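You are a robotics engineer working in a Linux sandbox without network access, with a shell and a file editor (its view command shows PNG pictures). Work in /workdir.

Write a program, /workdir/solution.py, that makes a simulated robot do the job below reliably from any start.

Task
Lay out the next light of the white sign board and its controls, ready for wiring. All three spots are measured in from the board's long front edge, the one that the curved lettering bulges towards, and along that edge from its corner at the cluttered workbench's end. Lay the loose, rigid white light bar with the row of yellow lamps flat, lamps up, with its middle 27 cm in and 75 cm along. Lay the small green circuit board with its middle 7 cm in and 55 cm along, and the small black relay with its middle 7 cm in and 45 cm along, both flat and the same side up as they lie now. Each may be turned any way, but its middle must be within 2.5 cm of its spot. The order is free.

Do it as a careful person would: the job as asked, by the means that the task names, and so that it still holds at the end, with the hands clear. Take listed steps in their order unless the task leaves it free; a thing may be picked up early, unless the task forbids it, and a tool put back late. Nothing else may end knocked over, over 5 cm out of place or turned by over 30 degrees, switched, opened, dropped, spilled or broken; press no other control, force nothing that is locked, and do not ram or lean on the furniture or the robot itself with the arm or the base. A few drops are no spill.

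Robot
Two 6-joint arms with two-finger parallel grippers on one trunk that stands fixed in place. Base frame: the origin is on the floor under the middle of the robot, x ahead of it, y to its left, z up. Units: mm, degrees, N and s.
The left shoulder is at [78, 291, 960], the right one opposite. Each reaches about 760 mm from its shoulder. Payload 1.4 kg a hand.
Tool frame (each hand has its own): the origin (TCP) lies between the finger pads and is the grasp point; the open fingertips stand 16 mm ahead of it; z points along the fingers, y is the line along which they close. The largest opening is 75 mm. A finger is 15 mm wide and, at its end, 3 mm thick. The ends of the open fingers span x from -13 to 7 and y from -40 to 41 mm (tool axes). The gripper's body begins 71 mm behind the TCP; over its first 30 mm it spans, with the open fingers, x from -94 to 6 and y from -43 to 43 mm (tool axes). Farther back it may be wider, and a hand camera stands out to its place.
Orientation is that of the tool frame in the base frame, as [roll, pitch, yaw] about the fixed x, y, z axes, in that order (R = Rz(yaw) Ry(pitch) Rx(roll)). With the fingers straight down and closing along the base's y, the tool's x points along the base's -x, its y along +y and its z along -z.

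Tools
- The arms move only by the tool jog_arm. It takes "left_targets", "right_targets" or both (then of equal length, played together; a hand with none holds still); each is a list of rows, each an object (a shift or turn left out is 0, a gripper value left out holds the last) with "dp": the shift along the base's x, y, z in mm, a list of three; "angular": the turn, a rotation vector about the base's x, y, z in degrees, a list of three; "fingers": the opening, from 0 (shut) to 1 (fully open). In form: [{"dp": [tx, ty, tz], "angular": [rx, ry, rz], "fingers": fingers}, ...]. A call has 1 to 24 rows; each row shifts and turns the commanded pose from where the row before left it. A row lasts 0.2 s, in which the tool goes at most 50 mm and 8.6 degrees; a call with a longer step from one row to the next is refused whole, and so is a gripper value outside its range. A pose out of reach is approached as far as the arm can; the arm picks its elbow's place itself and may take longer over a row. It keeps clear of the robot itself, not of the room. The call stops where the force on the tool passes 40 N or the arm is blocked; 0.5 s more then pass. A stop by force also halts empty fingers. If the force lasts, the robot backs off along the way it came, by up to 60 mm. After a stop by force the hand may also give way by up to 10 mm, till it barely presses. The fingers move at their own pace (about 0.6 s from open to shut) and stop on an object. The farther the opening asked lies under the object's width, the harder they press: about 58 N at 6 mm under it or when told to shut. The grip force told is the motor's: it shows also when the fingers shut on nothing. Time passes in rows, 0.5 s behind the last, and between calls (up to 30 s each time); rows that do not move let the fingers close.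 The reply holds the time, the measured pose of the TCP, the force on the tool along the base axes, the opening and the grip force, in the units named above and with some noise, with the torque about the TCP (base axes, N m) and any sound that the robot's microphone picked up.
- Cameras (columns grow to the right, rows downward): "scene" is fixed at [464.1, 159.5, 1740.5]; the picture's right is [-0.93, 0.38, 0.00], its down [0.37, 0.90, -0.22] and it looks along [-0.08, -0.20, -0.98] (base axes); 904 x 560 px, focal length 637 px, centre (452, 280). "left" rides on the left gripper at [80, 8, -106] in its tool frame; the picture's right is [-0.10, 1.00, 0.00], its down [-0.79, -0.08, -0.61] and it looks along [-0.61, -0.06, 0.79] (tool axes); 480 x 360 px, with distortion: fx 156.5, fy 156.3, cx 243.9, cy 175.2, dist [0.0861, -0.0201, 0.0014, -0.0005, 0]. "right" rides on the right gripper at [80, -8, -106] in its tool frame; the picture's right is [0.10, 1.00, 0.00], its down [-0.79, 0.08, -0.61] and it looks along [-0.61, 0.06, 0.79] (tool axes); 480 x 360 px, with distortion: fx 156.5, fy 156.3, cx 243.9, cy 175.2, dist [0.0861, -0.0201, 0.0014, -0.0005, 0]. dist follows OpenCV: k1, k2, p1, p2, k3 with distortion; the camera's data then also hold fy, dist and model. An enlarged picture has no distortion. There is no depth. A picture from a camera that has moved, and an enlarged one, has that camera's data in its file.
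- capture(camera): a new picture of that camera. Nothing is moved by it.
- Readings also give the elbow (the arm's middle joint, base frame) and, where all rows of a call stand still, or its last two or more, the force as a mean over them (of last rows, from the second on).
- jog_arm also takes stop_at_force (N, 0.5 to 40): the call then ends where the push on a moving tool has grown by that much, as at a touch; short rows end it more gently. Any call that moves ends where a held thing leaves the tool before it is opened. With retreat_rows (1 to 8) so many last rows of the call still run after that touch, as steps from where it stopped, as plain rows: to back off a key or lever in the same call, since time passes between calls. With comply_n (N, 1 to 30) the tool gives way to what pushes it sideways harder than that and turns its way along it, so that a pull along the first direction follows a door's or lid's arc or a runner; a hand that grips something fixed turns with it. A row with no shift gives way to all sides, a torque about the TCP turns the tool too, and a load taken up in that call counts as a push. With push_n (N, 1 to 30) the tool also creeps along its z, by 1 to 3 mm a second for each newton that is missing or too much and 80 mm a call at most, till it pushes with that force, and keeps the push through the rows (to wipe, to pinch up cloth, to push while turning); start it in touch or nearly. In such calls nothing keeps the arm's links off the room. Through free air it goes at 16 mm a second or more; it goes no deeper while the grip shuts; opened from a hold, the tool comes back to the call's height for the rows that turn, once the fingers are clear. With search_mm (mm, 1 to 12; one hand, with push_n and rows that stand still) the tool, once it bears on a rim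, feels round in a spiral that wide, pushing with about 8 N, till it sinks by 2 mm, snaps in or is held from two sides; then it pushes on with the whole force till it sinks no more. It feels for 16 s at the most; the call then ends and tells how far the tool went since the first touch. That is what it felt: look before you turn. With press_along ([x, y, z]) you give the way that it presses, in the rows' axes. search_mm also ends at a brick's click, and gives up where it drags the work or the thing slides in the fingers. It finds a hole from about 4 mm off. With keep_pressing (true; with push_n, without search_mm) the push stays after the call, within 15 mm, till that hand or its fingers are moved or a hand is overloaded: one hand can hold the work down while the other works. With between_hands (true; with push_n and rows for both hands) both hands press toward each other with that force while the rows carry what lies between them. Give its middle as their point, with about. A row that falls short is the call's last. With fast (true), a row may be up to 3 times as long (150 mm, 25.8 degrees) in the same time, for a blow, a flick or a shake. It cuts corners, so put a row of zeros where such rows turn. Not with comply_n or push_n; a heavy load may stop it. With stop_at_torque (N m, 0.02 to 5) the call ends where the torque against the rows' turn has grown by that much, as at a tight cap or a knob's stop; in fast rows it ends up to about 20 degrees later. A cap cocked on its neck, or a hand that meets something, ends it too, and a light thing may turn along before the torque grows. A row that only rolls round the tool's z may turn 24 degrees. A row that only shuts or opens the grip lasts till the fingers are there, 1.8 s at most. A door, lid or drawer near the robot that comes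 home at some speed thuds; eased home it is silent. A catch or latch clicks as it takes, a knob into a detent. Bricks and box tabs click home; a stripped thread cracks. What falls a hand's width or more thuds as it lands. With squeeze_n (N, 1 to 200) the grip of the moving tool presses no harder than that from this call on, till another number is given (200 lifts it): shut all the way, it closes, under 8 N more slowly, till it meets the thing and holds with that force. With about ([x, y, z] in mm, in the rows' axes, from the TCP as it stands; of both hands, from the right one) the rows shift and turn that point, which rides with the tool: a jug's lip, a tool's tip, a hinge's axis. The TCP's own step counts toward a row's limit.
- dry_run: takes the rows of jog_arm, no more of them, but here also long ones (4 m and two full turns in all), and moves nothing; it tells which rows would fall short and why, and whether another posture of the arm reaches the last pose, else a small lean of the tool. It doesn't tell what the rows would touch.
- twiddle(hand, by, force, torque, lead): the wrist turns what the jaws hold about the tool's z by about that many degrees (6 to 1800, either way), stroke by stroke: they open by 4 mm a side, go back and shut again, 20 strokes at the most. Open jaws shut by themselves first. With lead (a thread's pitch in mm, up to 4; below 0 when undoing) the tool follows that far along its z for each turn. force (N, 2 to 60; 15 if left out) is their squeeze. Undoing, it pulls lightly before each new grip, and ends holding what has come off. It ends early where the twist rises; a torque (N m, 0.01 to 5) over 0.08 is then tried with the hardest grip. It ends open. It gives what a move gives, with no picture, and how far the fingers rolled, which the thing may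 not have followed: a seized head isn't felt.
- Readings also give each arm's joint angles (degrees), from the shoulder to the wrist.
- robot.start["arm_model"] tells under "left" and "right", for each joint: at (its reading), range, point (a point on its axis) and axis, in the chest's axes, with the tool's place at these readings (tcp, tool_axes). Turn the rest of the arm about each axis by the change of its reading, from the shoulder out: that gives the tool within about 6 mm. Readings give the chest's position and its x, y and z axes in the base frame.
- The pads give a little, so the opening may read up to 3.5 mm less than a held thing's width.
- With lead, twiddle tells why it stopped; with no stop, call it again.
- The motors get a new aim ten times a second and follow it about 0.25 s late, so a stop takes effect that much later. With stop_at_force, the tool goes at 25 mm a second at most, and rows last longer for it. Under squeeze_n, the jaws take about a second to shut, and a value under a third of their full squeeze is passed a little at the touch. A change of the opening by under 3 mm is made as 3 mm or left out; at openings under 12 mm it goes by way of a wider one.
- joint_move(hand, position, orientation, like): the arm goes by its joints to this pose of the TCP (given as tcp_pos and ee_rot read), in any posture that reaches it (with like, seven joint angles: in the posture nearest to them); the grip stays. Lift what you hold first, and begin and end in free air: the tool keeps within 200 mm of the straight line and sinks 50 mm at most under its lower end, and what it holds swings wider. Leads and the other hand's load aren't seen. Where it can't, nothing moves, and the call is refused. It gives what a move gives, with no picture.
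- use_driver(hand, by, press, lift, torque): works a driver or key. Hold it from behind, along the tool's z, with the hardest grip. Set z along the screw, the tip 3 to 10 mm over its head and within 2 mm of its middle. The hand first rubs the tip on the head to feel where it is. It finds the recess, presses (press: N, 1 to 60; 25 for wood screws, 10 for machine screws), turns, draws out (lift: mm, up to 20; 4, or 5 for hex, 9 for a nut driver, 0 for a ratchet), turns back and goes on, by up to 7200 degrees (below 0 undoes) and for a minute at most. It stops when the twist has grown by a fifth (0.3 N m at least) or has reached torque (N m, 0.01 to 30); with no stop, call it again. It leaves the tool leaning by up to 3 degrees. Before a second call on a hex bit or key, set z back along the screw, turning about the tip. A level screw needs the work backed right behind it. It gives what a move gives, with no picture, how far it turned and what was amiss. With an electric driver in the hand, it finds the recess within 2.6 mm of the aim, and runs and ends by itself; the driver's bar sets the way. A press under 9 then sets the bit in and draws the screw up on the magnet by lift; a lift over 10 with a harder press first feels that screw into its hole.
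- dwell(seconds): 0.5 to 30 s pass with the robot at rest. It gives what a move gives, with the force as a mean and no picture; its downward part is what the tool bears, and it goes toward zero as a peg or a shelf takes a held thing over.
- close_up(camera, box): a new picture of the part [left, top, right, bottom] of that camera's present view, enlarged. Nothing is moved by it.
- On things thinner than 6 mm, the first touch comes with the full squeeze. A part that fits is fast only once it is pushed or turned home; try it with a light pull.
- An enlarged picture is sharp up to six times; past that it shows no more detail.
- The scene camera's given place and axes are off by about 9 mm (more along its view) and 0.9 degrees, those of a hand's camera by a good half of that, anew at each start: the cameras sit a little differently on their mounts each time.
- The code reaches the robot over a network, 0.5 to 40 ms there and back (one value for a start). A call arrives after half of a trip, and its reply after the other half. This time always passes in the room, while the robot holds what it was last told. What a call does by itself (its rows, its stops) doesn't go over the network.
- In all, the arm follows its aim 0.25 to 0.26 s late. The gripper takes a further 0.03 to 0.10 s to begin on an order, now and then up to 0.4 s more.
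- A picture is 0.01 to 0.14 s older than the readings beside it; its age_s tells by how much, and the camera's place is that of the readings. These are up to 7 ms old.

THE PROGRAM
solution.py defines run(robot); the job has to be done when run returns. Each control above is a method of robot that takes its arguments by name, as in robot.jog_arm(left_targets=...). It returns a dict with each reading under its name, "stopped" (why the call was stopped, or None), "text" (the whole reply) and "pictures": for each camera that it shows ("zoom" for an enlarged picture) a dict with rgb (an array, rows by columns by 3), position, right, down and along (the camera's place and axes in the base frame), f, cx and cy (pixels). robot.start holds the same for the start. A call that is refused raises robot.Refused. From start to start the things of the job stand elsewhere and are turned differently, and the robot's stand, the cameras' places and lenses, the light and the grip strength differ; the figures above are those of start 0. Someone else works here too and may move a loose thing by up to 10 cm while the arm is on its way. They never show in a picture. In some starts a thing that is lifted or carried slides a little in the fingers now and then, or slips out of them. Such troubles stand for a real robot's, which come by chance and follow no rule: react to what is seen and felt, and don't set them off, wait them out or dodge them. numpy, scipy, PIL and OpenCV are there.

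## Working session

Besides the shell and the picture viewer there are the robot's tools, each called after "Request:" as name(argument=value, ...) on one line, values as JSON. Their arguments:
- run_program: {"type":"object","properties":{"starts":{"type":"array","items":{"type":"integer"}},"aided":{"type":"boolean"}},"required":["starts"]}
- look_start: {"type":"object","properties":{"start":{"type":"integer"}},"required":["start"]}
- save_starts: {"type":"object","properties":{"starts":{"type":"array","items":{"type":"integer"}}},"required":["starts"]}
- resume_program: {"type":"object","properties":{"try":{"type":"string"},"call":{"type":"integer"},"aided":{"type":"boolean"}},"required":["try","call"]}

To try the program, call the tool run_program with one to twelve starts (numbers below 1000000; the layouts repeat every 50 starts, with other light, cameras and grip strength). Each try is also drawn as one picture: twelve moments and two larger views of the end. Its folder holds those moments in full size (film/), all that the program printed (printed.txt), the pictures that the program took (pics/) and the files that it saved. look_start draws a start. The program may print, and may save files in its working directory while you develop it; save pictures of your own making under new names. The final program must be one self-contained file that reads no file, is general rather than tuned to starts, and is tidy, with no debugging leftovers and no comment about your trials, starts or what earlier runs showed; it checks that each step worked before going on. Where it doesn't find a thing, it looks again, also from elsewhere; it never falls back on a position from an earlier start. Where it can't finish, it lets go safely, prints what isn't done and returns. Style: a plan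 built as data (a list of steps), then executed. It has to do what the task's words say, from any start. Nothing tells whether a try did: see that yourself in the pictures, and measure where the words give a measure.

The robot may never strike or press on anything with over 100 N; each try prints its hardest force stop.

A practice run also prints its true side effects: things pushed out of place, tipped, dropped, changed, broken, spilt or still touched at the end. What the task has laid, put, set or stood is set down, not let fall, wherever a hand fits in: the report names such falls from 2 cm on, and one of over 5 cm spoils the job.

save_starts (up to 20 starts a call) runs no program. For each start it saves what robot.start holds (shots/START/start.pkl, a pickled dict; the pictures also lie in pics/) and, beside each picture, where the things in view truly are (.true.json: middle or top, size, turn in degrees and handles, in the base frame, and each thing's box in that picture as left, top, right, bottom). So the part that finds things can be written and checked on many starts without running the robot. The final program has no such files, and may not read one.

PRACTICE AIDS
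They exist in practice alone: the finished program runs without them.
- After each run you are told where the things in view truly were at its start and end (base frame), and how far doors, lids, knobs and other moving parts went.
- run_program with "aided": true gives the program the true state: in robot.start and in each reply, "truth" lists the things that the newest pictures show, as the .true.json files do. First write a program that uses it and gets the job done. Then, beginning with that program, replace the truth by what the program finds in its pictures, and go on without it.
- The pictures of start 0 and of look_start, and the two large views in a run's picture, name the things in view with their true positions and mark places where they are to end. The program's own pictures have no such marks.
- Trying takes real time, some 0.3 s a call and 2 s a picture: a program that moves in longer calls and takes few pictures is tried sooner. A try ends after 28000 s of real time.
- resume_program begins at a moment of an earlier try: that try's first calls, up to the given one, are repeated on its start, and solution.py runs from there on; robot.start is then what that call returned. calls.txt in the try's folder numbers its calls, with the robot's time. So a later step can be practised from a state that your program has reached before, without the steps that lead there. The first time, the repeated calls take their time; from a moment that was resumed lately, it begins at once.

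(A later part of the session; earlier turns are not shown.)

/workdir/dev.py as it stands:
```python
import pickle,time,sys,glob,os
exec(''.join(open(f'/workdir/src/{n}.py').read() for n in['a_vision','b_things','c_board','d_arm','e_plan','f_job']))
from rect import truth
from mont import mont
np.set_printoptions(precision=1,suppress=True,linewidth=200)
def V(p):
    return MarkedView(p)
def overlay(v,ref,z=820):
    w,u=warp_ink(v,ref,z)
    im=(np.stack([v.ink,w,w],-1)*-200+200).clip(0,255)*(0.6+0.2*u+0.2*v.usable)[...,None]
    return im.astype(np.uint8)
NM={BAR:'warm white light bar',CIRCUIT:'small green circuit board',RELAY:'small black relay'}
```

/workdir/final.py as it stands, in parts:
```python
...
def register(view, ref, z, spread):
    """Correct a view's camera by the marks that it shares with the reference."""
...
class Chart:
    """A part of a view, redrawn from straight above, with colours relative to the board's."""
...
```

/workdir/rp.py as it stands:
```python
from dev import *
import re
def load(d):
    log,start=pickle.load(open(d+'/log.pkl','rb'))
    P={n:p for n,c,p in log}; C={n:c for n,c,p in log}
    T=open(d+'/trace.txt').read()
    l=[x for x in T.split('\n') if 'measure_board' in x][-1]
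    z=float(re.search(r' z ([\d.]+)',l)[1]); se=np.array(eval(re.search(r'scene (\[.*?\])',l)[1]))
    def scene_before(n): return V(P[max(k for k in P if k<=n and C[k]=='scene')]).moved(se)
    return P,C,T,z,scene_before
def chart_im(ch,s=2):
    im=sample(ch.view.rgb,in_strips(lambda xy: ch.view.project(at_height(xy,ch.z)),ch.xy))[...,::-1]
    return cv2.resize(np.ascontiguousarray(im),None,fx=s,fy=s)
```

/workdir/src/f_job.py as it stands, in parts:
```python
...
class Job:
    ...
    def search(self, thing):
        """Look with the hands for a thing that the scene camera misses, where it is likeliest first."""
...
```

```bash
cd /workdir && python3 - <<'E'
import pickle,cv2,numpy as np
L=pickle.load(open('runs/015_start31/p.pkl','rb'))
ims=[cv2.resize(r[20:230,150:340,::-1],None,fx=2,fy=2,interpolation=cv2.INTER_CUBIC) for t,r in L[:4]]
cv2.imwrite('my/a.png',np.hstack(ims))
E
for f in $(grep -l 'left the tool' runs/0{04,05,06,07,08,12,13,14}_*/trace.txt); do python3 - $f <<'E'
import sys,re
T=open(sys.argv[1]).read()
for blk in T.split('MOVE ')[1:]:
    if 'left the tool' in blk:
        p=re.search(r'(\d+) pinch (.*?) \| h (\S+).*op (\S+ \S+)',blk); s=re.search(r'! (\d+) stopped in row (\d+)',blk); e=re.search(r'TROUBLE.*\n *\d+ (\w+).*?h (\S+)',blk)
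        print(sys.argv[1][5:-10],re.sub(r' +',' ',blk.split(' roll')[0])[6:],'|',p and p.groups()[2:],s and p and (int(s[1])-int(p[1]),s[2]),e and e.groups())
E
done
```

```text
006_start2 circuit board cost 14 right@[ 463.1 -107.8] yaw 112 lean 10 | ('1.5', '19.1 17.1') (2, '2') ('lift', '23.6')
007_start6 light bar cost 45 left@[362.6 58.8] yaw -90 lean 34 | ('1.5', '13.3 15.8') (3, '6') ('transport', '34.6')
007_start8 light bar cost 43 left@[436.2 183.9] yaw -91 lean 22 | ('2.5', '13.2 16.5') (3, '6') ('transport', '33.2')
007_start9 circuit board cost 37 left@[614.3 144.9] yaw 7 lean 28 | ('0.8', '39.1 16.6') (2, '1') ('lift', '19.1')
007_start9 light bar cost 44 left@[350.3 92.5] yaw -90 lean 25 | ('1.4', '13.1 16.7') (4, '6') ('transport', '33.7')
012_start52 circuit board cost 53 right@[598.6 -38.4] yaw -6 lean 40 | ('0.5', '39.2 17.0') (4, '6') ('transport', '21.5')
013_start22 light bar cost 68 left@[479.6 16. ] yaw -90 lean 43 | ('0.9', '13.0 17.1') (3, '1') ('lift', '19.2')
013_start23 circuit board cost 22 right@[375. -72.9] yaw 39 lean 10 | ('1.6', '19.1 16.6') (3, '6') ('transport', '29.2')
013_start26 circuit board cost 49 left@[615.1 90. ] yaw 24 lean 40 | ('4.0', '7.0 16.2') (1, '1') ('pinch', '4.0')
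013_start26 circuit board cost 64 left@[618.1 92. ] yaw -56 lean 37 | ('2.3', '39.0 16.4') (5, '6') ('transport', '29.8')
014_start31 light bar cost 41 left@[434.4 276. ] yaw -90 lean 10 | ('2.1', '13.3 15.0') (4, '4') ('transport', '35.7')grep: runs/004_*/trace.txt: No such file or directory
```

View /workdir/my/a.png

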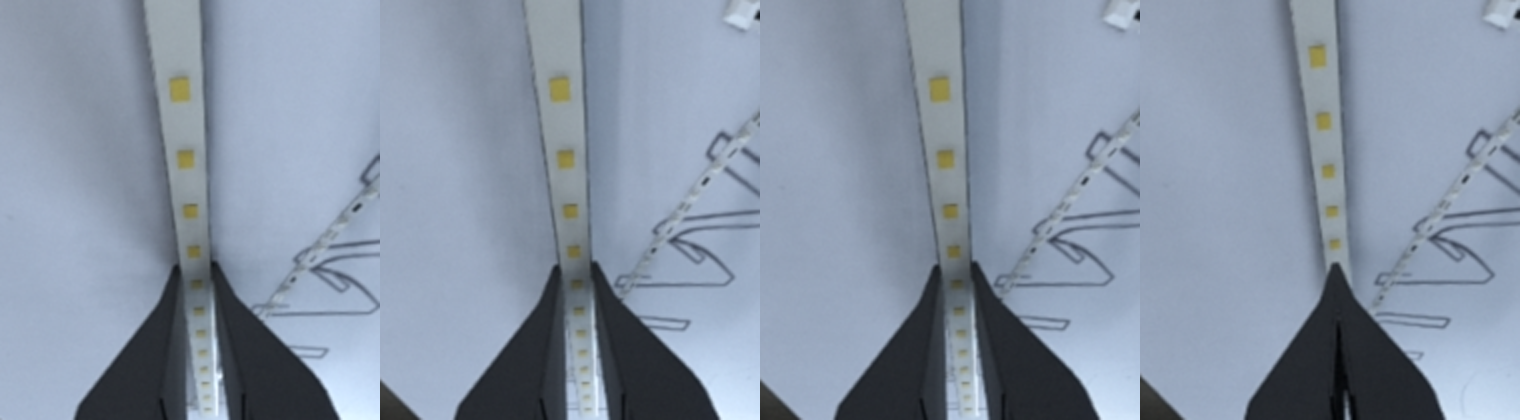

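```bash
cd /workdir && cat > t15.py <<'E'
# close views of a thing at its first and its last pick
from rp import *
name=sys.argv[1]; cols=[]
for d in sys.argv[2:]:
    P,C,T,z,sb=load('runs/'+d); col=[]
    blks=[b for b in T.split('MOVE ')[1:] if b.startswith('Carry '+name) and ' pinch ' in b]
    for b in (blks[0],blks[-1]):
        n=int(re.findall(r'(\d+) check_aim',b)[-1]); xy=np.array([float(x) for x in re.search(r'@\[(.*?)\]',b)[1].split()])
        v=register(V(P[n]),sb(n),z,SEARCH_SPREAD)[0]
        col.append(chart_im(Chart(v,z,xy-35,xy+35,0.25),1))
    cols.append(np.vstack(col))
cv2.imwrite('my/a.png',(255*(np.hstack(cols)/255)**0.6).astype(np.uint8))
E
python3 t15.py 'circuit board' 006_start2 007_start9 012_start52 013_start23 013_start26
```

```text
(no output)
```

View /workdir/my/a.png

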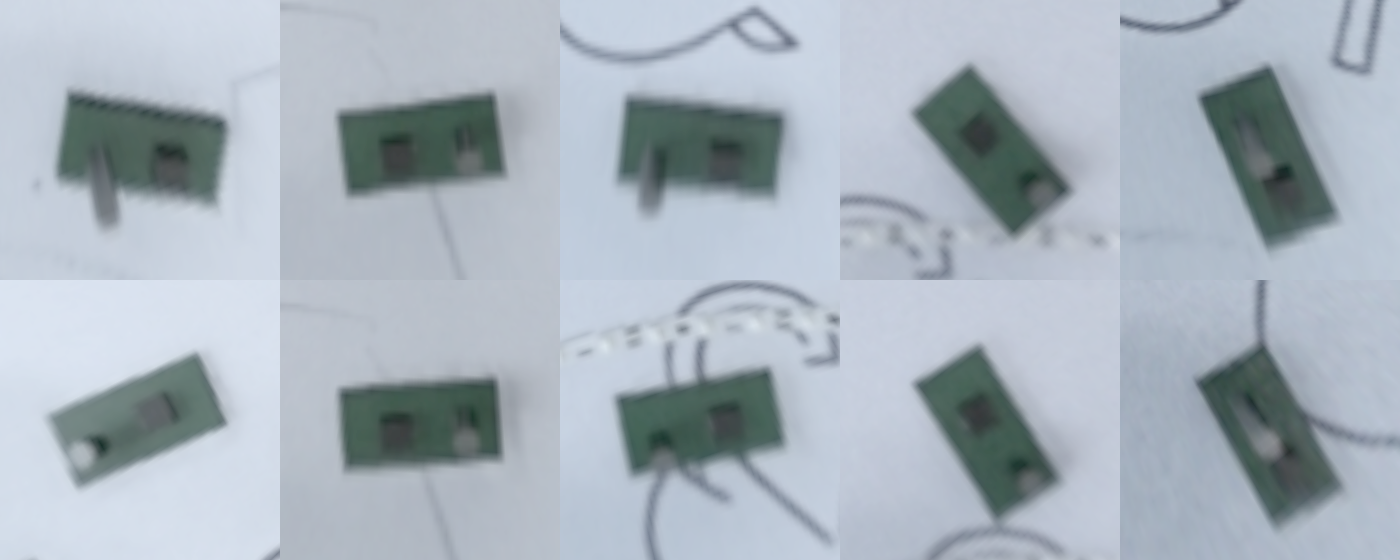

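```bash
cd /workdir && ls -la . src && cat build.sh && wc -l src/* && cat src/d_arm.py src/e_plan.py
```

```text
.:
total 308
drwxr-xr-x 11 agent agent  4096 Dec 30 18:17 .
drwxr-xr-x 22 root  root   4096 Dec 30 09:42 ..
drwxr-xr-x  2 agent agent  4096 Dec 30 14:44 __pycache__
-rwxr-xr-x  1 agent agent   287 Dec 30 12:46 build.sh
-rw-r--r--  1 agent agent  3663 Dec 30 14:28 debug_tail.py
-rw-r--r--  1 agent agent   557 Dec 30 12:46 dev.py
-rw-r--r--  1 agent agent 59228 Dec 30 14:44 final.py
-rw-r--r--  1 agent agent  1655 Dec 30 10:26 kin.py
-rw-r--r--  1 agent agent   690 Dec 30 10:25 mont.py
drwxr-xr-x  2 agent agent  4096 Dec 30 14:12 my
drwxr-xr-x  2 agent agent  4096 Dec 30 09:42 pics
-rw-r--r--  1 agent agent  1728 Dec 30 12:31 probe2.py
-rw-r--r--  1 agent agent  1684 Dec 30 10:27 probe_lib.py
-rw-r--r--  1 agent agent  1273 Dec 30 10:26 rect.py
-rw-r--r--  1 agent agent   651 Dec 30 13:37 rp.py
drwxr-xr-x 65 agent agent  4096 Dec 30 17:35 runs
drwxr-xr-x 22 agent agent  4096 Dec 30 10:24 shots
-rw-r--r--  1 agent agent 60923 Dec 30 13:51 sol_dbg.py
-rw-r--r--  1 agent agent   702 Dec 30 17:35 solution.py
drwxr-xr-x  2 agent agent  4096 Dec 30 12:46 src
drwxr-xr-x  2 agent agent  4096 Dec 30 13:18 src_v1
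drwxr-xr-x  2 agent agent  4096 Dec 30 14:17 src_v2
drwxr-xr-x  3 agent agent  4096 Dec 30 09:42 start0
-rw-r--r--  1 agent agent   925 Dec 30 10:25 summ.py
-rw-r--r--  1 agent agent   582 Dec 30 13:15 t1.py
-rw-r--r--  1 agent agent  1954 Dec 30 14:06 t10.py
-rw-r--r--  1 agent agent  1052 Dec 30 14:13 t11.py
-rw-r--r--  1 agent agent   667 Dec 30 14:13 t12.py
-rw-r--r--  1 agent agent   211 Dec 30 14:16 t13.py
-rw-r--r--  1 agent agent   732 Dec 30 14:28 t14.py
-rw-r--r--  1 agent agent   630 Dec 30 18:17 t15.py
-rw-r--r--  1 agent agent   963 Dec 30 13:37 t2.py
-rw-r--r--  1 agent agent   990 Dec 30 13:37 t3.py
-rw-r--r--  1 agent agent  1162 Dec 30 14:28 t4.py
-rw-r--r--  1 agent agent  1104 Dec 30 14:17 t5.py
-rw-r--r--  1 agent agent   688 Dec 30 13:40 t6.py
-rw-r--r--  1 agent agent   858 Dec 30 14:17 t7.py
-rw-r--r--  1 agent agent   713 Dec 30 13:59 t8.py
-rw-r--r--  1 agent agent   988 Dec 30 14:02 t9.py
-rw-r--r--  1 agent agent   845 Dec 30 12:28 t_bar.py
-rw-r--r--  1 agent agent   715 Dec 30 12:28 t_det.py
-rw-r--r--  1 agent agent  1137 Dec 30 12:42 t_hov.py
-rw-r--r--  1 agent agent   562 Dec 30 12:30 t_ik.py
-rw-r--r--  1 agent agent   616 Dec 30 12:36 t_m.py
-rw-r--r--  1 agent agent   913 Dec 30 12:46 t_plan.py
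-rw-r--r--  1 agent agent  1250 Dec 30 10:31 t_reg.py
-rw-r--r--  1 agent agent   954 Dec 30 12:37 t_sur.py
-rwxr-xr-x  1 agent agent   368 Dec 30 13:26 tr.sh
-rw-r--r--  1 agent agent  2994 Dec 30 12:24 truemap.py

src:
total 80
drwxr-xr-x  2 agent agent  4096 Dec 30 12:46 .
drwxr-xr-x 11 agent agent  4096 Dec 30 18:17 ..
-rw-r--r--  1 agent agent 11700 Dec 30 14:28 a_vision.py
-rw-r--r--  1 agent agent  9624 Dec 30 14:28 b_things.py
-rw-r--r--  1 agent agent  6089 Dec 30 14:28 c_board.py
-rw-r--r--  1 agent agent  9651 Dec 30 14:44 d_arm.py
-rw-r--r--  1 agent agent  9390 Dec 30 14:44 e_plan.py
-rw-r--r--  1 agent agent 12774 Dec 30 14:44 f_job.py
#!/bin/bash
cd /workdir; cat src/{a_vision,b_things,c_board,d_arm,e_plan,f_job}.py > final.py
if [ "$1" = final ]; then cp final.py solution.py; else cat final.py ${2:-/dev/null} debug_tail.py > solution.py; fi
python3 -m pyflakes final.py 2>/dev/null; python3 -m py_compile solution.py
  270 src/a_vision.py
  205 src/b_things.py
  130 src/c_board.py
  188 src/d_arm.py
  171 src/e_plan.py
  316 src/f_job.py
 1280 total


# ---- The arms ----

TIP = np.array([7.0, 0.0, 16.0])  # the fingers' lowest corner when they lean, in tool axes
FULL_OPENING = 75.0
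FINGER_END = 3.0
UP = np.array([0.0, 0.0, 1.0])


class Trouble(Exception):
    """A step did not work as planned."""


def picture(robot, camera):
    return MarkedView(robot.capture(camera=camera)["pictures"][camera])


def tool_axes(yaw, lean, roll=0.0):
    """Fingers down, leaning towards the yaw; without roll they close along a level line."""
    return turn([0, 0, yaw]) @ turn([0, -lean, 0]) @ np.diag([-1.0, 1, -1]) @ turn([0, 0, roll])


class Kinematics:
    """The arm's joint model, for telling which poses it reaches."""

    def __init__(self, start, side):
        model = start["arm_model"][side]
        origin, chest = np.array(start["chest position"]), np.array(start["chest axes"]).T
        real = [i for i, axis in enumerate(model["axis"]) if any(axis)]
        self.rest, self.limits = np.array(model["at"])[real], np.array(model["range"])[real]
        self.points = np.array(model["point"])[real] @ chest.T + origin
        self.axes = np.array(model["axis"])[real] @ chest.T
        self.axes /= np.linalg.norm(self.axes, axis=1, keepdims=True)
        self.tool = Rotation.from_matrix(chest @ np.array(model["tool_axes"]).T).as_matrix()
        self.tip = chest @ model["tcp"] + origin + self.tool @ TIP
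        self.wrist_in_tool = self.tool.T @ (self.points[3] - self.tip)
        self.base = self.points[0, :2]
        self.length = np.linalg.norm(np.diff(self.points[1:4], axis=0), axis=1).sum()

    def forward(self, angles):
        rotation, shift, points, axes = np.eye(3), np.zeros(3), [], []
        for point, axis, change in zip(self.points, self.axes, angles - self.rest):
            points.append(rotation @ point + shift)
            axes.append(rotation @ axis)
            rotation = rotation @ turn(axis * change)
            shift = points[-1] - rotation @ point
        return rotation @ self.tip + shift, rotation @ self.tool, np.array(points), np.array(axes)

    def reaches(self, tip, tool, spare=0.0):
        """Whether the pose lies inside the joint limits, with `spare` mm of stretch left."""
        angles = self.rest.copy()
        for _ in range(30):
            at, facing, points, axes = self.forward(angles)
            error = np.r_[tip - at, 200 * cv2.Rodrigues(tool @ facing.T)[0].ravel()]
            if np.linalg.norm(error) < 0.5:
                inside = (angles > self.limits[:, 0] + 3).all() and (angles < self.limits[:, 1] - 3).all()
                return inside and np.linalg.norm(points[3] - points[1]) < self.length - 3 - spare
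            jac = np.vstack([np.cross(axes, at - points).T, 200 * axes.T])
            step = np.degrees(np.linalg.solve(jac.T @ jac + 30 * np.eye(6), jac.T @ error))
            angles = np.clip(angles + step / max(1, np.abs(step).max() / 25), *self.limits.T)
        return False


class Arm:
    """One arm, steered by its fingertips, with the errors of its readings taken out."""

    def __init__(self, robot, side):
        self.robot, self.side, self.reading = robot, side, robot.start
        self.kinematics = Kinematics(robot.start, side)
        self.base = self.kinematics.base
        self.shift, self.skew = np.zeros(3), np.eye(3)
        camera = View(robot.start["pictures"][side])
        tip, tool = self.pose()
        self.tool_in_camera = camera.axes.T @ tool
        self.read_tip_in_camera = self.tip_in_camera = camera.axes.T @ (tip - camera.place)
        self.holding = False

    @property
    def opening(self):
        return self.reading[self.side + "_opening"]

    def pose(self):
        tool = Rotation.from_euler("xyz", self.reading[self.side + "_ee_rot"], degrees=True).as_matrix()
        return self.reading[self.side + "_tcp_pos"] + tool @ TIP + self.shift, self.skew @ tool

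    def correct(self, read, true):
        """Learn the readings' errors from a view as it was read and as it truly was."""
        self.skew = true.axes @ read.axes.T
        self.shift = (true.place + true.axes @ self.tip_in_camera
                      - read.place - read.axes @ self.read_tip_in_camera)

    def reaches(self, tip, tool, spare=0.0):
        return self.kinematics.reaches(tip - self.shift, self.skew.T @ tool, spare)

    def look(self):
        """A picture from the hand's camera, once the soft arm has stopped swinging."""
        self.reading = self.robot.dwell(seconds=0.6)
        return picture(self.robot, self.side)

    def jog(self, rows, **options):
        self.reading = self.robot.jog_arm(**{self.side + "_targets": rows}, **options)
        return self.reading["stopped"]

    def move(self, rows, **options):
        stopped = self.jog(rows, **options)
        if stopped:
            raise Trouble(f"the {self.side} arm {stopped}")

    def set_opening(self, width, **options):
        self.jog([{"fingers": float(np.clip(width / FULL_OPENING, 0, 1))}] + [{}] * 2, **options)

    def path(self, tip, tool, pace, swing):
        """Rows from here to the pose: straight, or round the arm's base, an empty hand drawn in on the way."""
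        here, facing = self.pose()
        first, last = here[:2] - self.base, tip[:2] - self.base
        sweep = wrap(bearing(last) - bearing(first)) if swing else 0.0
        back = turn([0, 0, -sweep])
        pivot = at_height(self.base, 0)
        goal, twist = pivot + back @ (tip - pivot), rotvec(back @ tool @ facing.T)
        radius = np.linalg.norm([first, last], axis=1).max()
        length = np.linalg.norm(goal - here) + np.radians(abs(sweep)) * radius
        bow = np.clip(radius - 450, 0, min(0.1 * length, 60)) if swing and not self.holding else 0
        count = int(max(length / pace, (np.linalg.norm(twist) + abs(sweep)) / 7)) + 1
        places, tools = [], []
        for part in np.linspace(0, 1, count + 1):
            round_base = turn([0, 0, sweep * part])
            tools.append(self.skew.T @ round_base @ turn(twist * part) @ facing)
            drawn_in = at_height(-4 * part * (1 - part) * bow * heading(bearing(first)), 0)
            places.append(round_base @ (here + (goal - here) * part + drawn_in - pivot) - tools[-1] @ TIP)
        return [{"dp": (places[i + 1] - places[i]).tolist(), "angular": rotvec(tools[i + 1] @ tools[i].T).tolist()}
                for i in range(count)]

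    def glide(self, tip, tool, pace=35.0, swing=False, per_call=24):
        """Go to the pose, measuring afresh after each call."""
        for _ in range(12):
            rows = self.path(np.asarray(tip, float), tool, pace, swing)
            self.move(rows[:per_call])
            if len(rows) <= per_call:
                return
        raise Trouble(f"the {self.side} arm does not get to its place")

    def settle(self, tip, tool, within=3.0, degrees=1.0):
        """Work off what the soft joints leave between the pose and its target."""
        for _ in range(4):
            here, facing = self.pose()
            off, twist = tip - here, rotvec(tool @ facing.T)
            if np.linalg.norm(off) < within and np.linalg.norm(twist) < degrees:
                return
            self.glide(here + 0.8 * off, turn(0.8 * twist) @ facing, pace=15)
        if np.linalg.norm(tip - self.pose()[0]) > within + 15:
            raise Trouble(f"the {self.side} arm falls short of its place")

    def touch_down(self, tip):
        """Lower the fingertips towards a point of contact, in small steps, until they no longer follow."""
        heights = [self.pose()[0][2] - tip[2]]
        while len(heights) < 13 and heights[-1] > -12:
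            aside = np.clip(0.5 * (tip - self.pose()[0])[:2], -2.5, 2.5)
            self.move([{"dp": at_height(aside, -4).tolist()}])
            heights.append(self.pose()[0][2] - tip[2])
            if self.holding and heights[-1] < 4 and heights[-2] - heights[-1] < 1.2:
                return
            if len(heights) > (2 if heights[-1] < 2.5 else 4) and heights[-3] - heights[-1] < 1.6:
                return
        raise Trouble(f"the {self.side} hand does not feel the board")

    def find_fingertips(self, views):
        """Measure where the fingertips lie before the camera, from views with the same opening."""
        span, across = self.opening + FINGER_END, self.tool_in_camera[:, 1]
        camera, rays = views[0], []
        for side in (-0.5, 0.5):
            guess = camera.project(camera.place + camera.axes @ (self.read_tip_in_camera + side * span * across))
            patches = [cv2.getRectSubPix(view.rgb.astype(np.float32).mean(2), (51, 51), tuple(guess)) for view in views]
            patch = cv2.resize(np.max([p / np.percentile(p, 85) for p in patches if np.percentile(p, 85) > 60]
                                      or [np.zeros_like(patches[0])], 0), (204, 204), interpolation=cv2.INTER_CUBIC)
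            dark = (patch < (1 + np.percentile(patch[160:], 10)) / 2).astype(np.uint8)
            labels = cv2.connectedComponents(cv2.morphologyEx(dark, cv2.MORPH_OPEN, disc(7)))[1]
            rows, columns = np.nonzero(labels == np.bincount(labels[-1], minlength=2)[1:].argmax() + 1)
            if len(rows) < 600 or rows.min() < 20:
                return False
            apex = np.array([columns[rows < rows.min() + 8].mean(), rows.min()])
            rays.append(camera.rays(guess + (apex - 101.5) / 4))
        depths = np.linalg.lstsq(np.stack([-rays[0], rays[1]], -1), span * across, rcond=None)[0]
        found = (rays[0] * depths[0] + rays[1] * depths[1]) / 2
        if np.linalg.norm(found - self.read_tip_in_camera) > 20:
            return False
        self.tip_in_camera = found
        return True


# ---- Choosing moves ----

PINCH_LEANS = range(10, 50, 3)  # not far past the last one, the hand's camera would meet the board
DRAG_LEANS = range(50, 75, 3)
SPARE_REACH = 10
LOOK_HEIGHT = 80
CARRY_HEIGHT = 27
FINGER_ROOM = 20  # how much wider than a thing the fingers open
SKID = 3  # how far leaning fingertips slide forwards on the board
TERMINALS = 12  # room for the relay's terminals, on whichever long side they are


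class Stance(namedtuple("Stance", "arm xy yaw lean roll", defaults=[0])):
    """Where and how a hand meets the board: with both fingertips, or rolled over and open with one."""

    @property
    def tool(self):
        return tool_axes(self.yaw, self.lean, self.roll)

    def tip(self, z, height=0):
        """The fingertips at a height over the level z; higher up they keep nearer to the arm's base."""
        inwards = -heading(bearing(self.xy - self.arm.base))
        lower_finger = abs(np.sign(self.roll)) * np.array([-9, -40 * np.sign(self.roll), 0])
        return at_height(self.xy + inwards * 0.55 * max(0, height - 30), z + height) - self.tool @ lower_finger

    def reachable(self, z, spare=0):
        model = self.arm.kinematics
        wrist = self.tip(z) + self.tool @ model.wrist_in_tool
        return (np.linalg.norm(wrist - model.points[1]) < model.length + 45
                and all(self.arm.reaches(self.tip(z, height), self.tool, spare) for height in (30, 0, LOOK_HEIGHT)))

    def footprint(self, opening):
        """Points that the fingers sweep, and that the camera covers where it hangs low."""
        ahead, across = heading(self.yaw), heading(self.yaw + 90)
        points = [self.xy + a * ahead + b * across for a in (-6, 4, 12)
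                  for b in np.linspace(-1, 1, 7) * (opening / 2 + 5)]
        camera = self.tool @ self.arm.tool_in_camera.T @ -self.arm.read_tip_in_camera
        if camera[2] < 38:
            points += [self.xy + camera[:2] + 14 * heading(angle) for angle in range(0, 360, 60)]
        return np.array(points)


def least_lean(arm, xy, yaw, z, leans=PINCH_LEANS, roll=0):
    """The most upright stance that reaches, or None; a greater lean reaches farther."""
    if abs(wrap(yaw - bearing(xy - arm.base))) > 112:
        return None
    stances = (Stance(arm, xy, yaw, lean, roll) for lean in leans)
    return next((stance for stance in stances if stance.reachable(z, SPARE_REACH)), None)


def covered(thing, pose):
    """Points spread over the place that a thing takes up."""
    length, width = thing.size[:2]
    return np.array([pose.xy + a * length * heading(pose.yaw) + b * width * heading(pose.yaw + 90)
                     for a in np.linspace(-0.5, 0.5, length // 6 + 1) for b in (-0.5, 0, 0.5)])


def unevenness(chart):
    """Masks of what lies in the way, and of what is only marked or slightly raised."""
    solid = cv2.morphologyEx(((chart.light < 0.55) | (chart.warm > 0.15)).astype(np.uint8), cv2.MORPH_OPEN, disc(7))
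    taken = (solid > 0) | (blur(chart.blue * (chart.light > 0.3), 1.2) > 0.22)
    return taken & chart.seen, (np.abs(chart.light - blur(chart.light, 3)) > 0.13) & chart.seen


def taken_in_all(views, z):
    """Mask of the places that look taken in every view that shows them."""
    seen = free = False
    for view in views:
        chart = Chart(view, z, *WORK_AREA)
        seen, free = seen | chart.seen, free | (chart.seen & ~unevenness(chart)[0])
    return seen & ~free


Grip = namedtuple("Grip", "cost yaw behind opening")
Carry = namedtuple("Carry", "cost thing pose pick place grip laid")
Drag = namedtuple("Drag", "cost thing pose pick laid")


def grips(thing, pose):
    """Ways to pinch a thing: the hand's yaw, and how far the fingertips stay behind its middle."""
    length, width = thing.size[:2]
    if thing is BAR:
        return [Grip(0.4 * behind, pose.yaw + half, behind, width + FINGER_ROOM)
                for half in (0, 180) for behind in (0, 25, 50, 75)]
    sides = ((0, width + TERMINALS, 12), (90, length + 4, 0)) if thing is RELAY else ((0, width, 0), (90, length, 8))
    return [Grip(penalty + 0.8 * abs(askew), pose.yaw + quarter + half + askew, SKID,
                 extent / np.cos(np.radians(askew)) + FINGER_ROOM)
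            for quarter, extent, penalty in sides for half in (0, 180) for askew in (0, -10, 10, -20, 20)
            if extent * np.tan(np.radians(abs(askew))) < 12]


class Planner:
    """Weighs the ways of moving one thing among everything else that lies on the board."""

    def __init__(self, job, thing):
        self.arms, self.board, self.chart, self.tried = job.arms, job.board, job.chart, job.tried
        self.thing, self.pose = thing, job.poses[thing]
        chart, self.z = job.chart, job.board.z
        others = job.board.depth(chart.xy) > 6
        others &= ~chart.region(outline(self.pose, thing.size[0] + 12, thing.size[1] + 16))
        taken, rough = unevenness(chart)
        taken = (taken | (job.taken_beyond & ~chart.seen)) & others
        for other, pose in job.poses.items():
            if other is not thing:
                taken |= chart.region(outline(pose, other.size[0] + 4, other.size[1] + 4))
        self.free, self.smooth = (cv2.distanceTransform((~mask).astype(np.uint8), cv2.DIST_L2, 3) * chart.step
                                  for mask in (taken, rough & others))

    def crowding(self, points, margin):
        """The cost of coming nearer than the margin to other things, and of uneven ground."""
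        columns, rows = np.clip(self.chart.to_pixels(points), 0, np.array(self.free.shape[::-1]) - 1).T
        return (150 * max(0, 1 - self.free[rows, columns].min() / margin)
                + 15 * min(1, 4 * (self.smooth[rows, columns] < 4).mean()))

    def repetition(self, stance):
        return 35 * sum(old.arm is stance.arm and old.roll == stance.roll and abs(wrap(old.yaw - stance.yaw)) < 25
                        and np.linalg.norm(old.xy - stance.xy) < 12 for old in self.tried)

    def carries(self, arm, target):
        """Ways for the arm to pinch the thing and set it down at the target, leaning alike at both."""
        thing, pose, places = self.thing, self.pose, {}
        passing = 0.25 * self.crowding(np.linspace(pose.xy, target, 40), 30)
        for grip in grips(thing, pose):
            pick = least_lean(arm, pose.xy - grip.behind * heading(grip.yaw), grip.yaw, self.z)
            for swivel in range(-45, 46, 15) if pick else ():
                yaw = bearing(target - arm.base) + swivel
                if (swivel, grip.behind) not in places:
                    places[swivel, grip.behind] = least_lean(arm, target - grip.behind * heading(yaw), yaw, self.z)
                place = places[swivel, grip.behind]
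                if place is None:
                    continue
                lean = max(pick.lean, place.lean)
                both = pick._replace(lean=lean), place._replace(lean=lean)
                laid = Pose(target, pose.yaw + yaw - grip.yaw)
                crosswise = abs(wrap(laid.yaw - bearing(self.board.along), 180)) if thing is BAR else 0
                cost = (passing + grip.cost + lean + 0.8 * max(0, crosswise - 25) + self.repetition(pick)
                        + 0.05 * (abs(swivel) + abs(wrap(grip.yaw - bearing(pose.xy - arm.base))))
                        + sum(self.crowding(stance.footprint(grip.opening), 6) for stance in both)
                        + self.crowding(covered(thing, laid), 20))
                yield Carry(cost, thing, pose, *both, grip, laid)

    def carry(self, target):
        """The cheapest carry to the target, or None."""
        options = sorted((carry for arm in self.arms for carry in self.carries(arm, target)), key=lambda c: c.cost)
        return next((c for c in options if c.pick.reachable(self.z) and c.place.reachable(self.z)), None)

    def set_aside(self, spots):
        """A carry to an empty place between the arms and away from all the spots, or None."""
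        front = self.board.corner @ self.board.inward
        places = [np.array([front + inward, y]) for inward in (60, 150, 200) for y in range(-160, 161, 40)]
        places = [place for place in places if min(np.linalg.norm(place - spot) for spot in spots) > 70]
        return self.carry(min(places, key=lambda place: 0.05 * np.linalg.norm(place - self.pose.xy) + self.crowding(
            covered(self.thing, self.pose._replace(xy=place)), 45)))

    def drag(self):
        """The cheapest way to draw the thing nearer under one fingertip, or None."""
        options, xy = [], self.pose.xy
        for arm in self.arms:
            yaw, length = bearing(xy - arm.base), np.clip(np.linalg.norm(xy - arm.base) - 590, 60, 130)
            for roll in (90, -90):
                pick = least_lean(arm, xy, yaw, self.z, DRAG_LEANS, roll)
                for aside in (0, -20, 20, -40, 40) if pick else ():
                    way = -length * heading(yaw + aside)
                    if self.board.depth(xy + way) < 50:
                        continue
                    swept = np.vstack([covered(self.thing, self.pose) + part * way for part in (0.25, 0.5, 0.75, 1)])
                    cost = pick.lean + 0.2 * abs(aside) + self.repetition(pick) + self.crowding(swept, 12)
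                    options.append(Drag(cost, self.thing, self.pose, pick, self.pose._replace(xy=xy + way)))
        return min(options, key=lambda drag: drag.cost, default=None)
```

```bash
cd /workdir && cat src/f_job.py
```

```text
# ---- Steps ----

TOLERANCE = 25  # the task's
CLOSE_ENOUGH = 8  # leaves the rest of the tolerance to the measuring; eased a little with each move
SQUEEZE = 20
DRAG_PRESS = 8  # how much lower the soft arm is aimed, to keep a fingertip on the thing that it drags
ROUNDS = 16
DETOUR = 100  # the extra cost of moving a thing to another place than its spot
BAR_LATER = 50  # the extra cost that lets the small things go first

# Hand poses as (x, y, yaw, lean); the right hand's look at the corner, all at the lettering.
VIEWPOINTS = {"right": [(370, -450, -22, 15), (400, -320, 0, 14), (420, -110, 25, 20)],
              "left": [(410, 330, -10, 14), (430, 210, -18, 18), (430, 80, -28, 24)]}
MORE_VIEWPOINTS = {"right": [(310, -540, -42, 15), (450, -420, -20, 24), (330, -200, 20, 10)],
                   "left": [(330, 200, -20, 10), (470, 300, 0, 22), (380, 440, 15, 14)]}
PARKING = {"right": (230, -520, -35, 10), "left": (230, 520, 35, 10)}
SEARCH_GRID = [np.array([x, y]) for x in (420, 640) for y in (-300, -100, 100, 300, 480)]

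Step = namedtuple("Step", "action arguments")


def step(action, *arguments):
    return Step(action, arguments)


def execute(job, plan):
    for action, arguments in plan:
        action(job, *arguments)


class Job:
    """What is known of the board and the things, and the steps that plans are made of."""

    def __init__(self, robot):
        self.robot = robot
        self.arms = [Arm(robot, "left"), Arm(robot, "right")]
        self.travel_height = min(arm.pose()[0][2] for arm in self.arms)
        self.views = {arm: [] for arm in self.arms}
        self.scene_error = np.zeros(6)
        self.scene = self.chart = self.board = self.taken_beyond = None
        self.poses, self.expected = {}, {}
        self.tried, self.detours, self.doubted = [], [], []

    def go_to(self, arm, viewpoint, rise=0):
        x, y, yaw, lean = viewpoint
        tip, tool = np.array([x, y, self.travel_height + rise]), tool_axes(yaw, lean)
        arm.glide(tip, tool, swing=True)
        arm.settle(tip, tool, 12, 4)

    def park(self, arm):
        self.go_to(arm, PARKING[arm.side])

    def take_views(self, arm, viewpoints):
        arm.set_opening(50)
        for viewpoint in viewpoints[arm.side]:
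            self.go_to(arm, viewpoint, 40)
            self.views[arm].append(arm.look())
        self.park(arm)

    def measure_board(self):
        """Calibrate the cameras against each other, and find the front edge and its corner."""
        tips_seen = [arm.find_fingertips(self.views[arm]) for arm in self.arms]
        scene = picture(self.robot, "scene")
        read = [(arm, view) for arm in self.arms for view in self.views[arm]]
        fit = adjust_cameras(scene, [view for _, view in read], board_height(scene, read[-1][1]))
        if fit is None:
            raise Trouble("the lettering is not recognised")
        self.scene_error, fitted, z = fit
        for (arm, view), true in zip(read, fitted):
            if true:
                arm.correct(view, true)
        fitted = [view for view in fitted if view]
        self.taken_beyond = taken_in_all(fitted, z)
        self.board = find_board([scene.moved(self.scene_error)] + fitted, z)
        if self.board is None:
            raise Trouble("the board's corner is not found")
        if not all(tips_seen):
            raise Trouble("the fingertips are not seen")

    def off_spot(self, thing):
        return np.linalg.norm(self.poses[thing].xy - self.board.spot(thing)) if thing in self.poses else np.inf

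    def remember(self, move):
        self.tried.append(move.pick)
        if not np.allclose(move.laid.xy, self.board.spot(move.thing)):
            self.detours.append(move.thing)

    def note(self, chart, thing):
        pose = find(chart, thing, self.board)
        if pose:
            self.poses[thing] = self.expected[thing] = pose

    def look_from_above(self):
        self.scene = picture(self.robot, "scene").moved(self.scene_error)
        self.chart = Chart(self.scene, self.board.z, *WORK_AREA)
        self.poses = {}
        for thing in THINGS:
            self.note(self.chart, thing)

    def locate_hand(self, arm):
        """A hand picture placed by the board's marks, which also corrects the arm; or None."""
        read = arm.look()
        true, matches, good = register(read, self.scene, self.board.z, SEARCH_SPREAD)
        if good < max(15, 0.6 * len(matches.pixels)):
            return None
        arm.correct(read, true)
        return true

    def search(self, thing):
        """Look with the hands for a thing that the scene camera misses, where it is likeliest first."""
        likely = [self.expected[thing].xy] if thing in self.expected else []
        beyond = sorted(SEARCH_GRID, key=lambda xy: np.linalg.norm(xy - likely[0]) if likely
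                        else self.scene.contains(self.scene.project(at_height(xy, self.board.z)), 40))
        out = None
        for xy in likely + beyond:
            if thing in self.poses:
                break
            arm = min(self.arms, key=lambda arm: np.linalg.norm(xy - arm.base))
            if out not in (None, arm):
                self.park(out)
            out, yaw = arm, bearing(xy - arm.base)
            radius = min(np.linalg.norm(xy - arm.base) - 50, 600)
            self.go_to(arm, (*(arm.base + radius * heading(yaw)), yaw, max(10, (radius - 370) / 5.5)))
            view = self.locate_hand(arm)
            if view:
                self.note(Chart(view, self.board.z, xy - 220, xy + 220), thing)
        if out:
            self.park(out)

    def hover(self, stance, height):
        tip = stance.tip(self.board.z, height)
        stance.arm.glide(tip, stance.tool, swing=True)
        stance.arm.settle(tip, stance.tool, 5, 1.5)

    def open_fingers(self, arm, width):
        arm.set_opening(width)

    def check_aim(self, move):
        """Correct the arm by a picture, and make sure that the thing still lies as planned.

        Glare can hide it from the hand, so a doubted place that was seen again from above is trusted.
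        """
        arm = move.pick.arm
        view = self.locate_hand(arm)
        confirmed = any(np.linalg.norm(move.pose.xy - xy) < 3 for xy in self.doubted)
        if not confirmed and not (view and lies_at(view, self.board.z, move.thing, move.pose)):
            self.doubted.append(move.pose.xy)
            raise Trouble(f"the {arm.side} hand does not see the {move.thing.name} where it was")
        if not arm.reaches(move.pick.tip(self.board.z), move.pick.tool, -2):
            raise Trouble(f"the {move.thing.name} is farther than it seemed")

    def descend(self, stance, level=0):
        """Bring the fingertips down at the stance, until they touch at about that level over the board."""
        arm, z = stance.arm, self.board.z + level
        arm.glide(stance.tip(z, 20), stance.tool, pace=12)
        arm.settle(stance.tip(z, 18), stance.tool, 3, 0.7)
        arm.glide(stance.tip(z, 8), stance.tool, pace=6)
        arm.touch_down(stance.tip(z))

    def pinch(self, carry):
        arm = carry.pick.arm
        if arm.pose()[0][2] > self.board.z + 7:
            raise Trouble(f"the {arm.side} hand stands on something")
        arm.jog([{"fingers": 0}] + [{}] * 3, squeeze_n=SQUEEZE)
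        arm.holding = True
        self.check_hold(carry)

    def check_hold(self, carry):
        if not carry.thing.size[1] - 5 < carry.pick.arm.opening < carry.grip.opening - FINGER_ROOM + 4:
            raise Trouble(f"the {carry.thing.name} is not in the fingers")

    def bring_over(self, stance, **options):
        tip = stance.tip(self.board.z, CARRY_HEIGHT)
        stance.arm.glide(tip, stance.tool, **options)
        stance.arm.settle(tip, stance.tool, 6, 2)

    def lift(self, carry):
        self.bring_over(carry.pick, pace=8)
        self.check_hold(carry)

    def transport(self, carry):
        self.bring_over(carry.place, pace=20, swing=True, per_call=6)
        self.check_hold(carry)

    def release(self, carry):
        arm = carry.pick.arm
        arm.set_opening(carry.grip.opening)
        arm.holding = False
        self.expected[carry.thing] = carry.laid

    def pull(self, drag):
        arm = drag.pick.arm
        tip, tool = arm.pose()
        arm.move([{"dp": [0, 0, -DRAG_PRESS]}])
        arm.glide(tip + at_height(drag.laid.xy - drag.pose.xy, 0), tool, pace=6)
        self.expected[drag.thing] = drag.laid

    def withdraw(self, arm):
        """Straight up from the board, then aside."""
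        tip, tool = arm.pose()
        if self.board and tip[2] < self.board.z + LOOK_HEIGHT - 10:
            for height in (30, LOOK_HEIGHT):
                arm.glide(Stance(arm, tip[:2], 0, 0).tip(tip[2], height), tool, pace=15)
        self.park(arm)

    def set_down(self, arm):
        """Lower whatever may still be in the fingers onto the board."""
        tip, tool = arm.pose()
        if arm.holding and arm.opening > 3 and tip[2] > self.board.z + 6:
            arm.glide(at_height(tip[:2], self.board.z + 6), tool, pace=6)
            arm.touch_down(at_height(tip[:2], self.board.z))

    def let_go(self, arm):
        if arm.holding:
            arm.set_opening(arm.opening + FINGER_ROOM)
            arm.holding = False


# ---- Plans ----


def survey_plan(job, viewpoints):
    return ([step(Job.park, job.arms[0])]
            + [step(Job.take_views, arm, viewpoints) for arm in reversed(job.arms)]
            + [step(Job.measure_board)])


def looking_plan():
    return [step(Job.look_from_above)] + [step(Job.search, thing) for thing in THINGS]


def approach_plan(move, opening):
    return [step(Job.open_fingers, move.pick.arm, opening),
            step(Job.hover, move.pick, LOOK_HEIGHT),
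            step(Job.check_aim, move),
            step(Job.hover, move.pick, 40),
            step(Job.check_aim, move)]


def carry_plan(carry):
    arm = carry.pick.arm
    return approach_plan(carry, carry.grip.opening) + [
        step(Job.descend, carry.pick),
        step(Job.pinch, carry),
        step(Job.lift, carry),
        step(Job.transport, carry),
        step(Job.locate_hand, arm),
        step(Job.descend, carry.place),
        step(Job.check_hold, carry),
        step(Job.release, carry),
        step(Job.withdraw, arm)]


def drag_plan(drag):
    return approach_plan(drag, FULL_OPENING) + [
        step(Job.descend, drag.pick, max(drag.thing.size[2], 5)),
        step(Job.pull, drag),
        step(Job.withdraw, drag.pick.arm)]


def next_move(job):
    """The cheapest move that brings a thing to its spot, or within reach, or out of the way; else None."""
    waiting = [thing for thing in THINGS if CLOSE_ENOUGH + len(job.tried) / 2 < job.off_spot(thing) < np.inf]
    options = []
    for thing in waiting:
        planner = Planner(job, thing)
        later = BAR_LATER if thing is BAR else 0
        direct = planner.carry(job.board.spot(thing))
        if direct:
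            options.append((direct.cost + later, direct))
        if not direct or direct.cost > DETOUR:
            later += DETOUR * (job.detours.count(thing) + bool(direct))
            detours = planner.set_aside([job.board.spot(other) for other in THINGS]), planner.drag()
            options += [(move.cost + later, move) for move in detours if move]
    return min(options, key=lambda option: option[0], default=(0, None))[1]


def attempt(job, plan):
    """Execute a plan and tell whether it worked; if not, empty the hands and clear the board."""
    try:
        execute(job, plan)
        return True
    except (Trouble, job.robot.Refused) as trouble:
        print(f"Breaking off: {trouble}")
    for arm in job.arms:
        for action in (Job.set_down, Job.let_go, Job.withdraw):
            try:
                action(job, arm)
            except (Trouble, job.robot.Refused) as trouble:
                print(f"While clearing the board: {trouble}")
    return False


def run(robot):
    job = Job(robot)
    if not attempt(job, survey_plan(job, VIEWPOINTS)):
        attempt(job, survey_plan(job, MORE_VIEWPOINTS))
    if job.board is None:
        print("Not done: the board could not be measured, so nothing was laid out.")
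        return
    attempt(job, looking_plan())
    for _ in range(ROUNDS):
        move = next_move(job)
        if move is None:
            break
        job.remember(move)
        attempt(job, carry_plan(move) if isinstance(move, Carry) else drag_plan(move))
        attempt(job, looking_plan())
    for thing in THINGS:
        off = job.off_spot(thing)
        if thing not in job.poses:
            print(f"Not done: the {thing.name} is not found.")
        else:
            print(f"{'Done' if off <= TOLERANCE else 'Not done'}: the {thing.name} lies {off:.0f} mm from its spot.")
```

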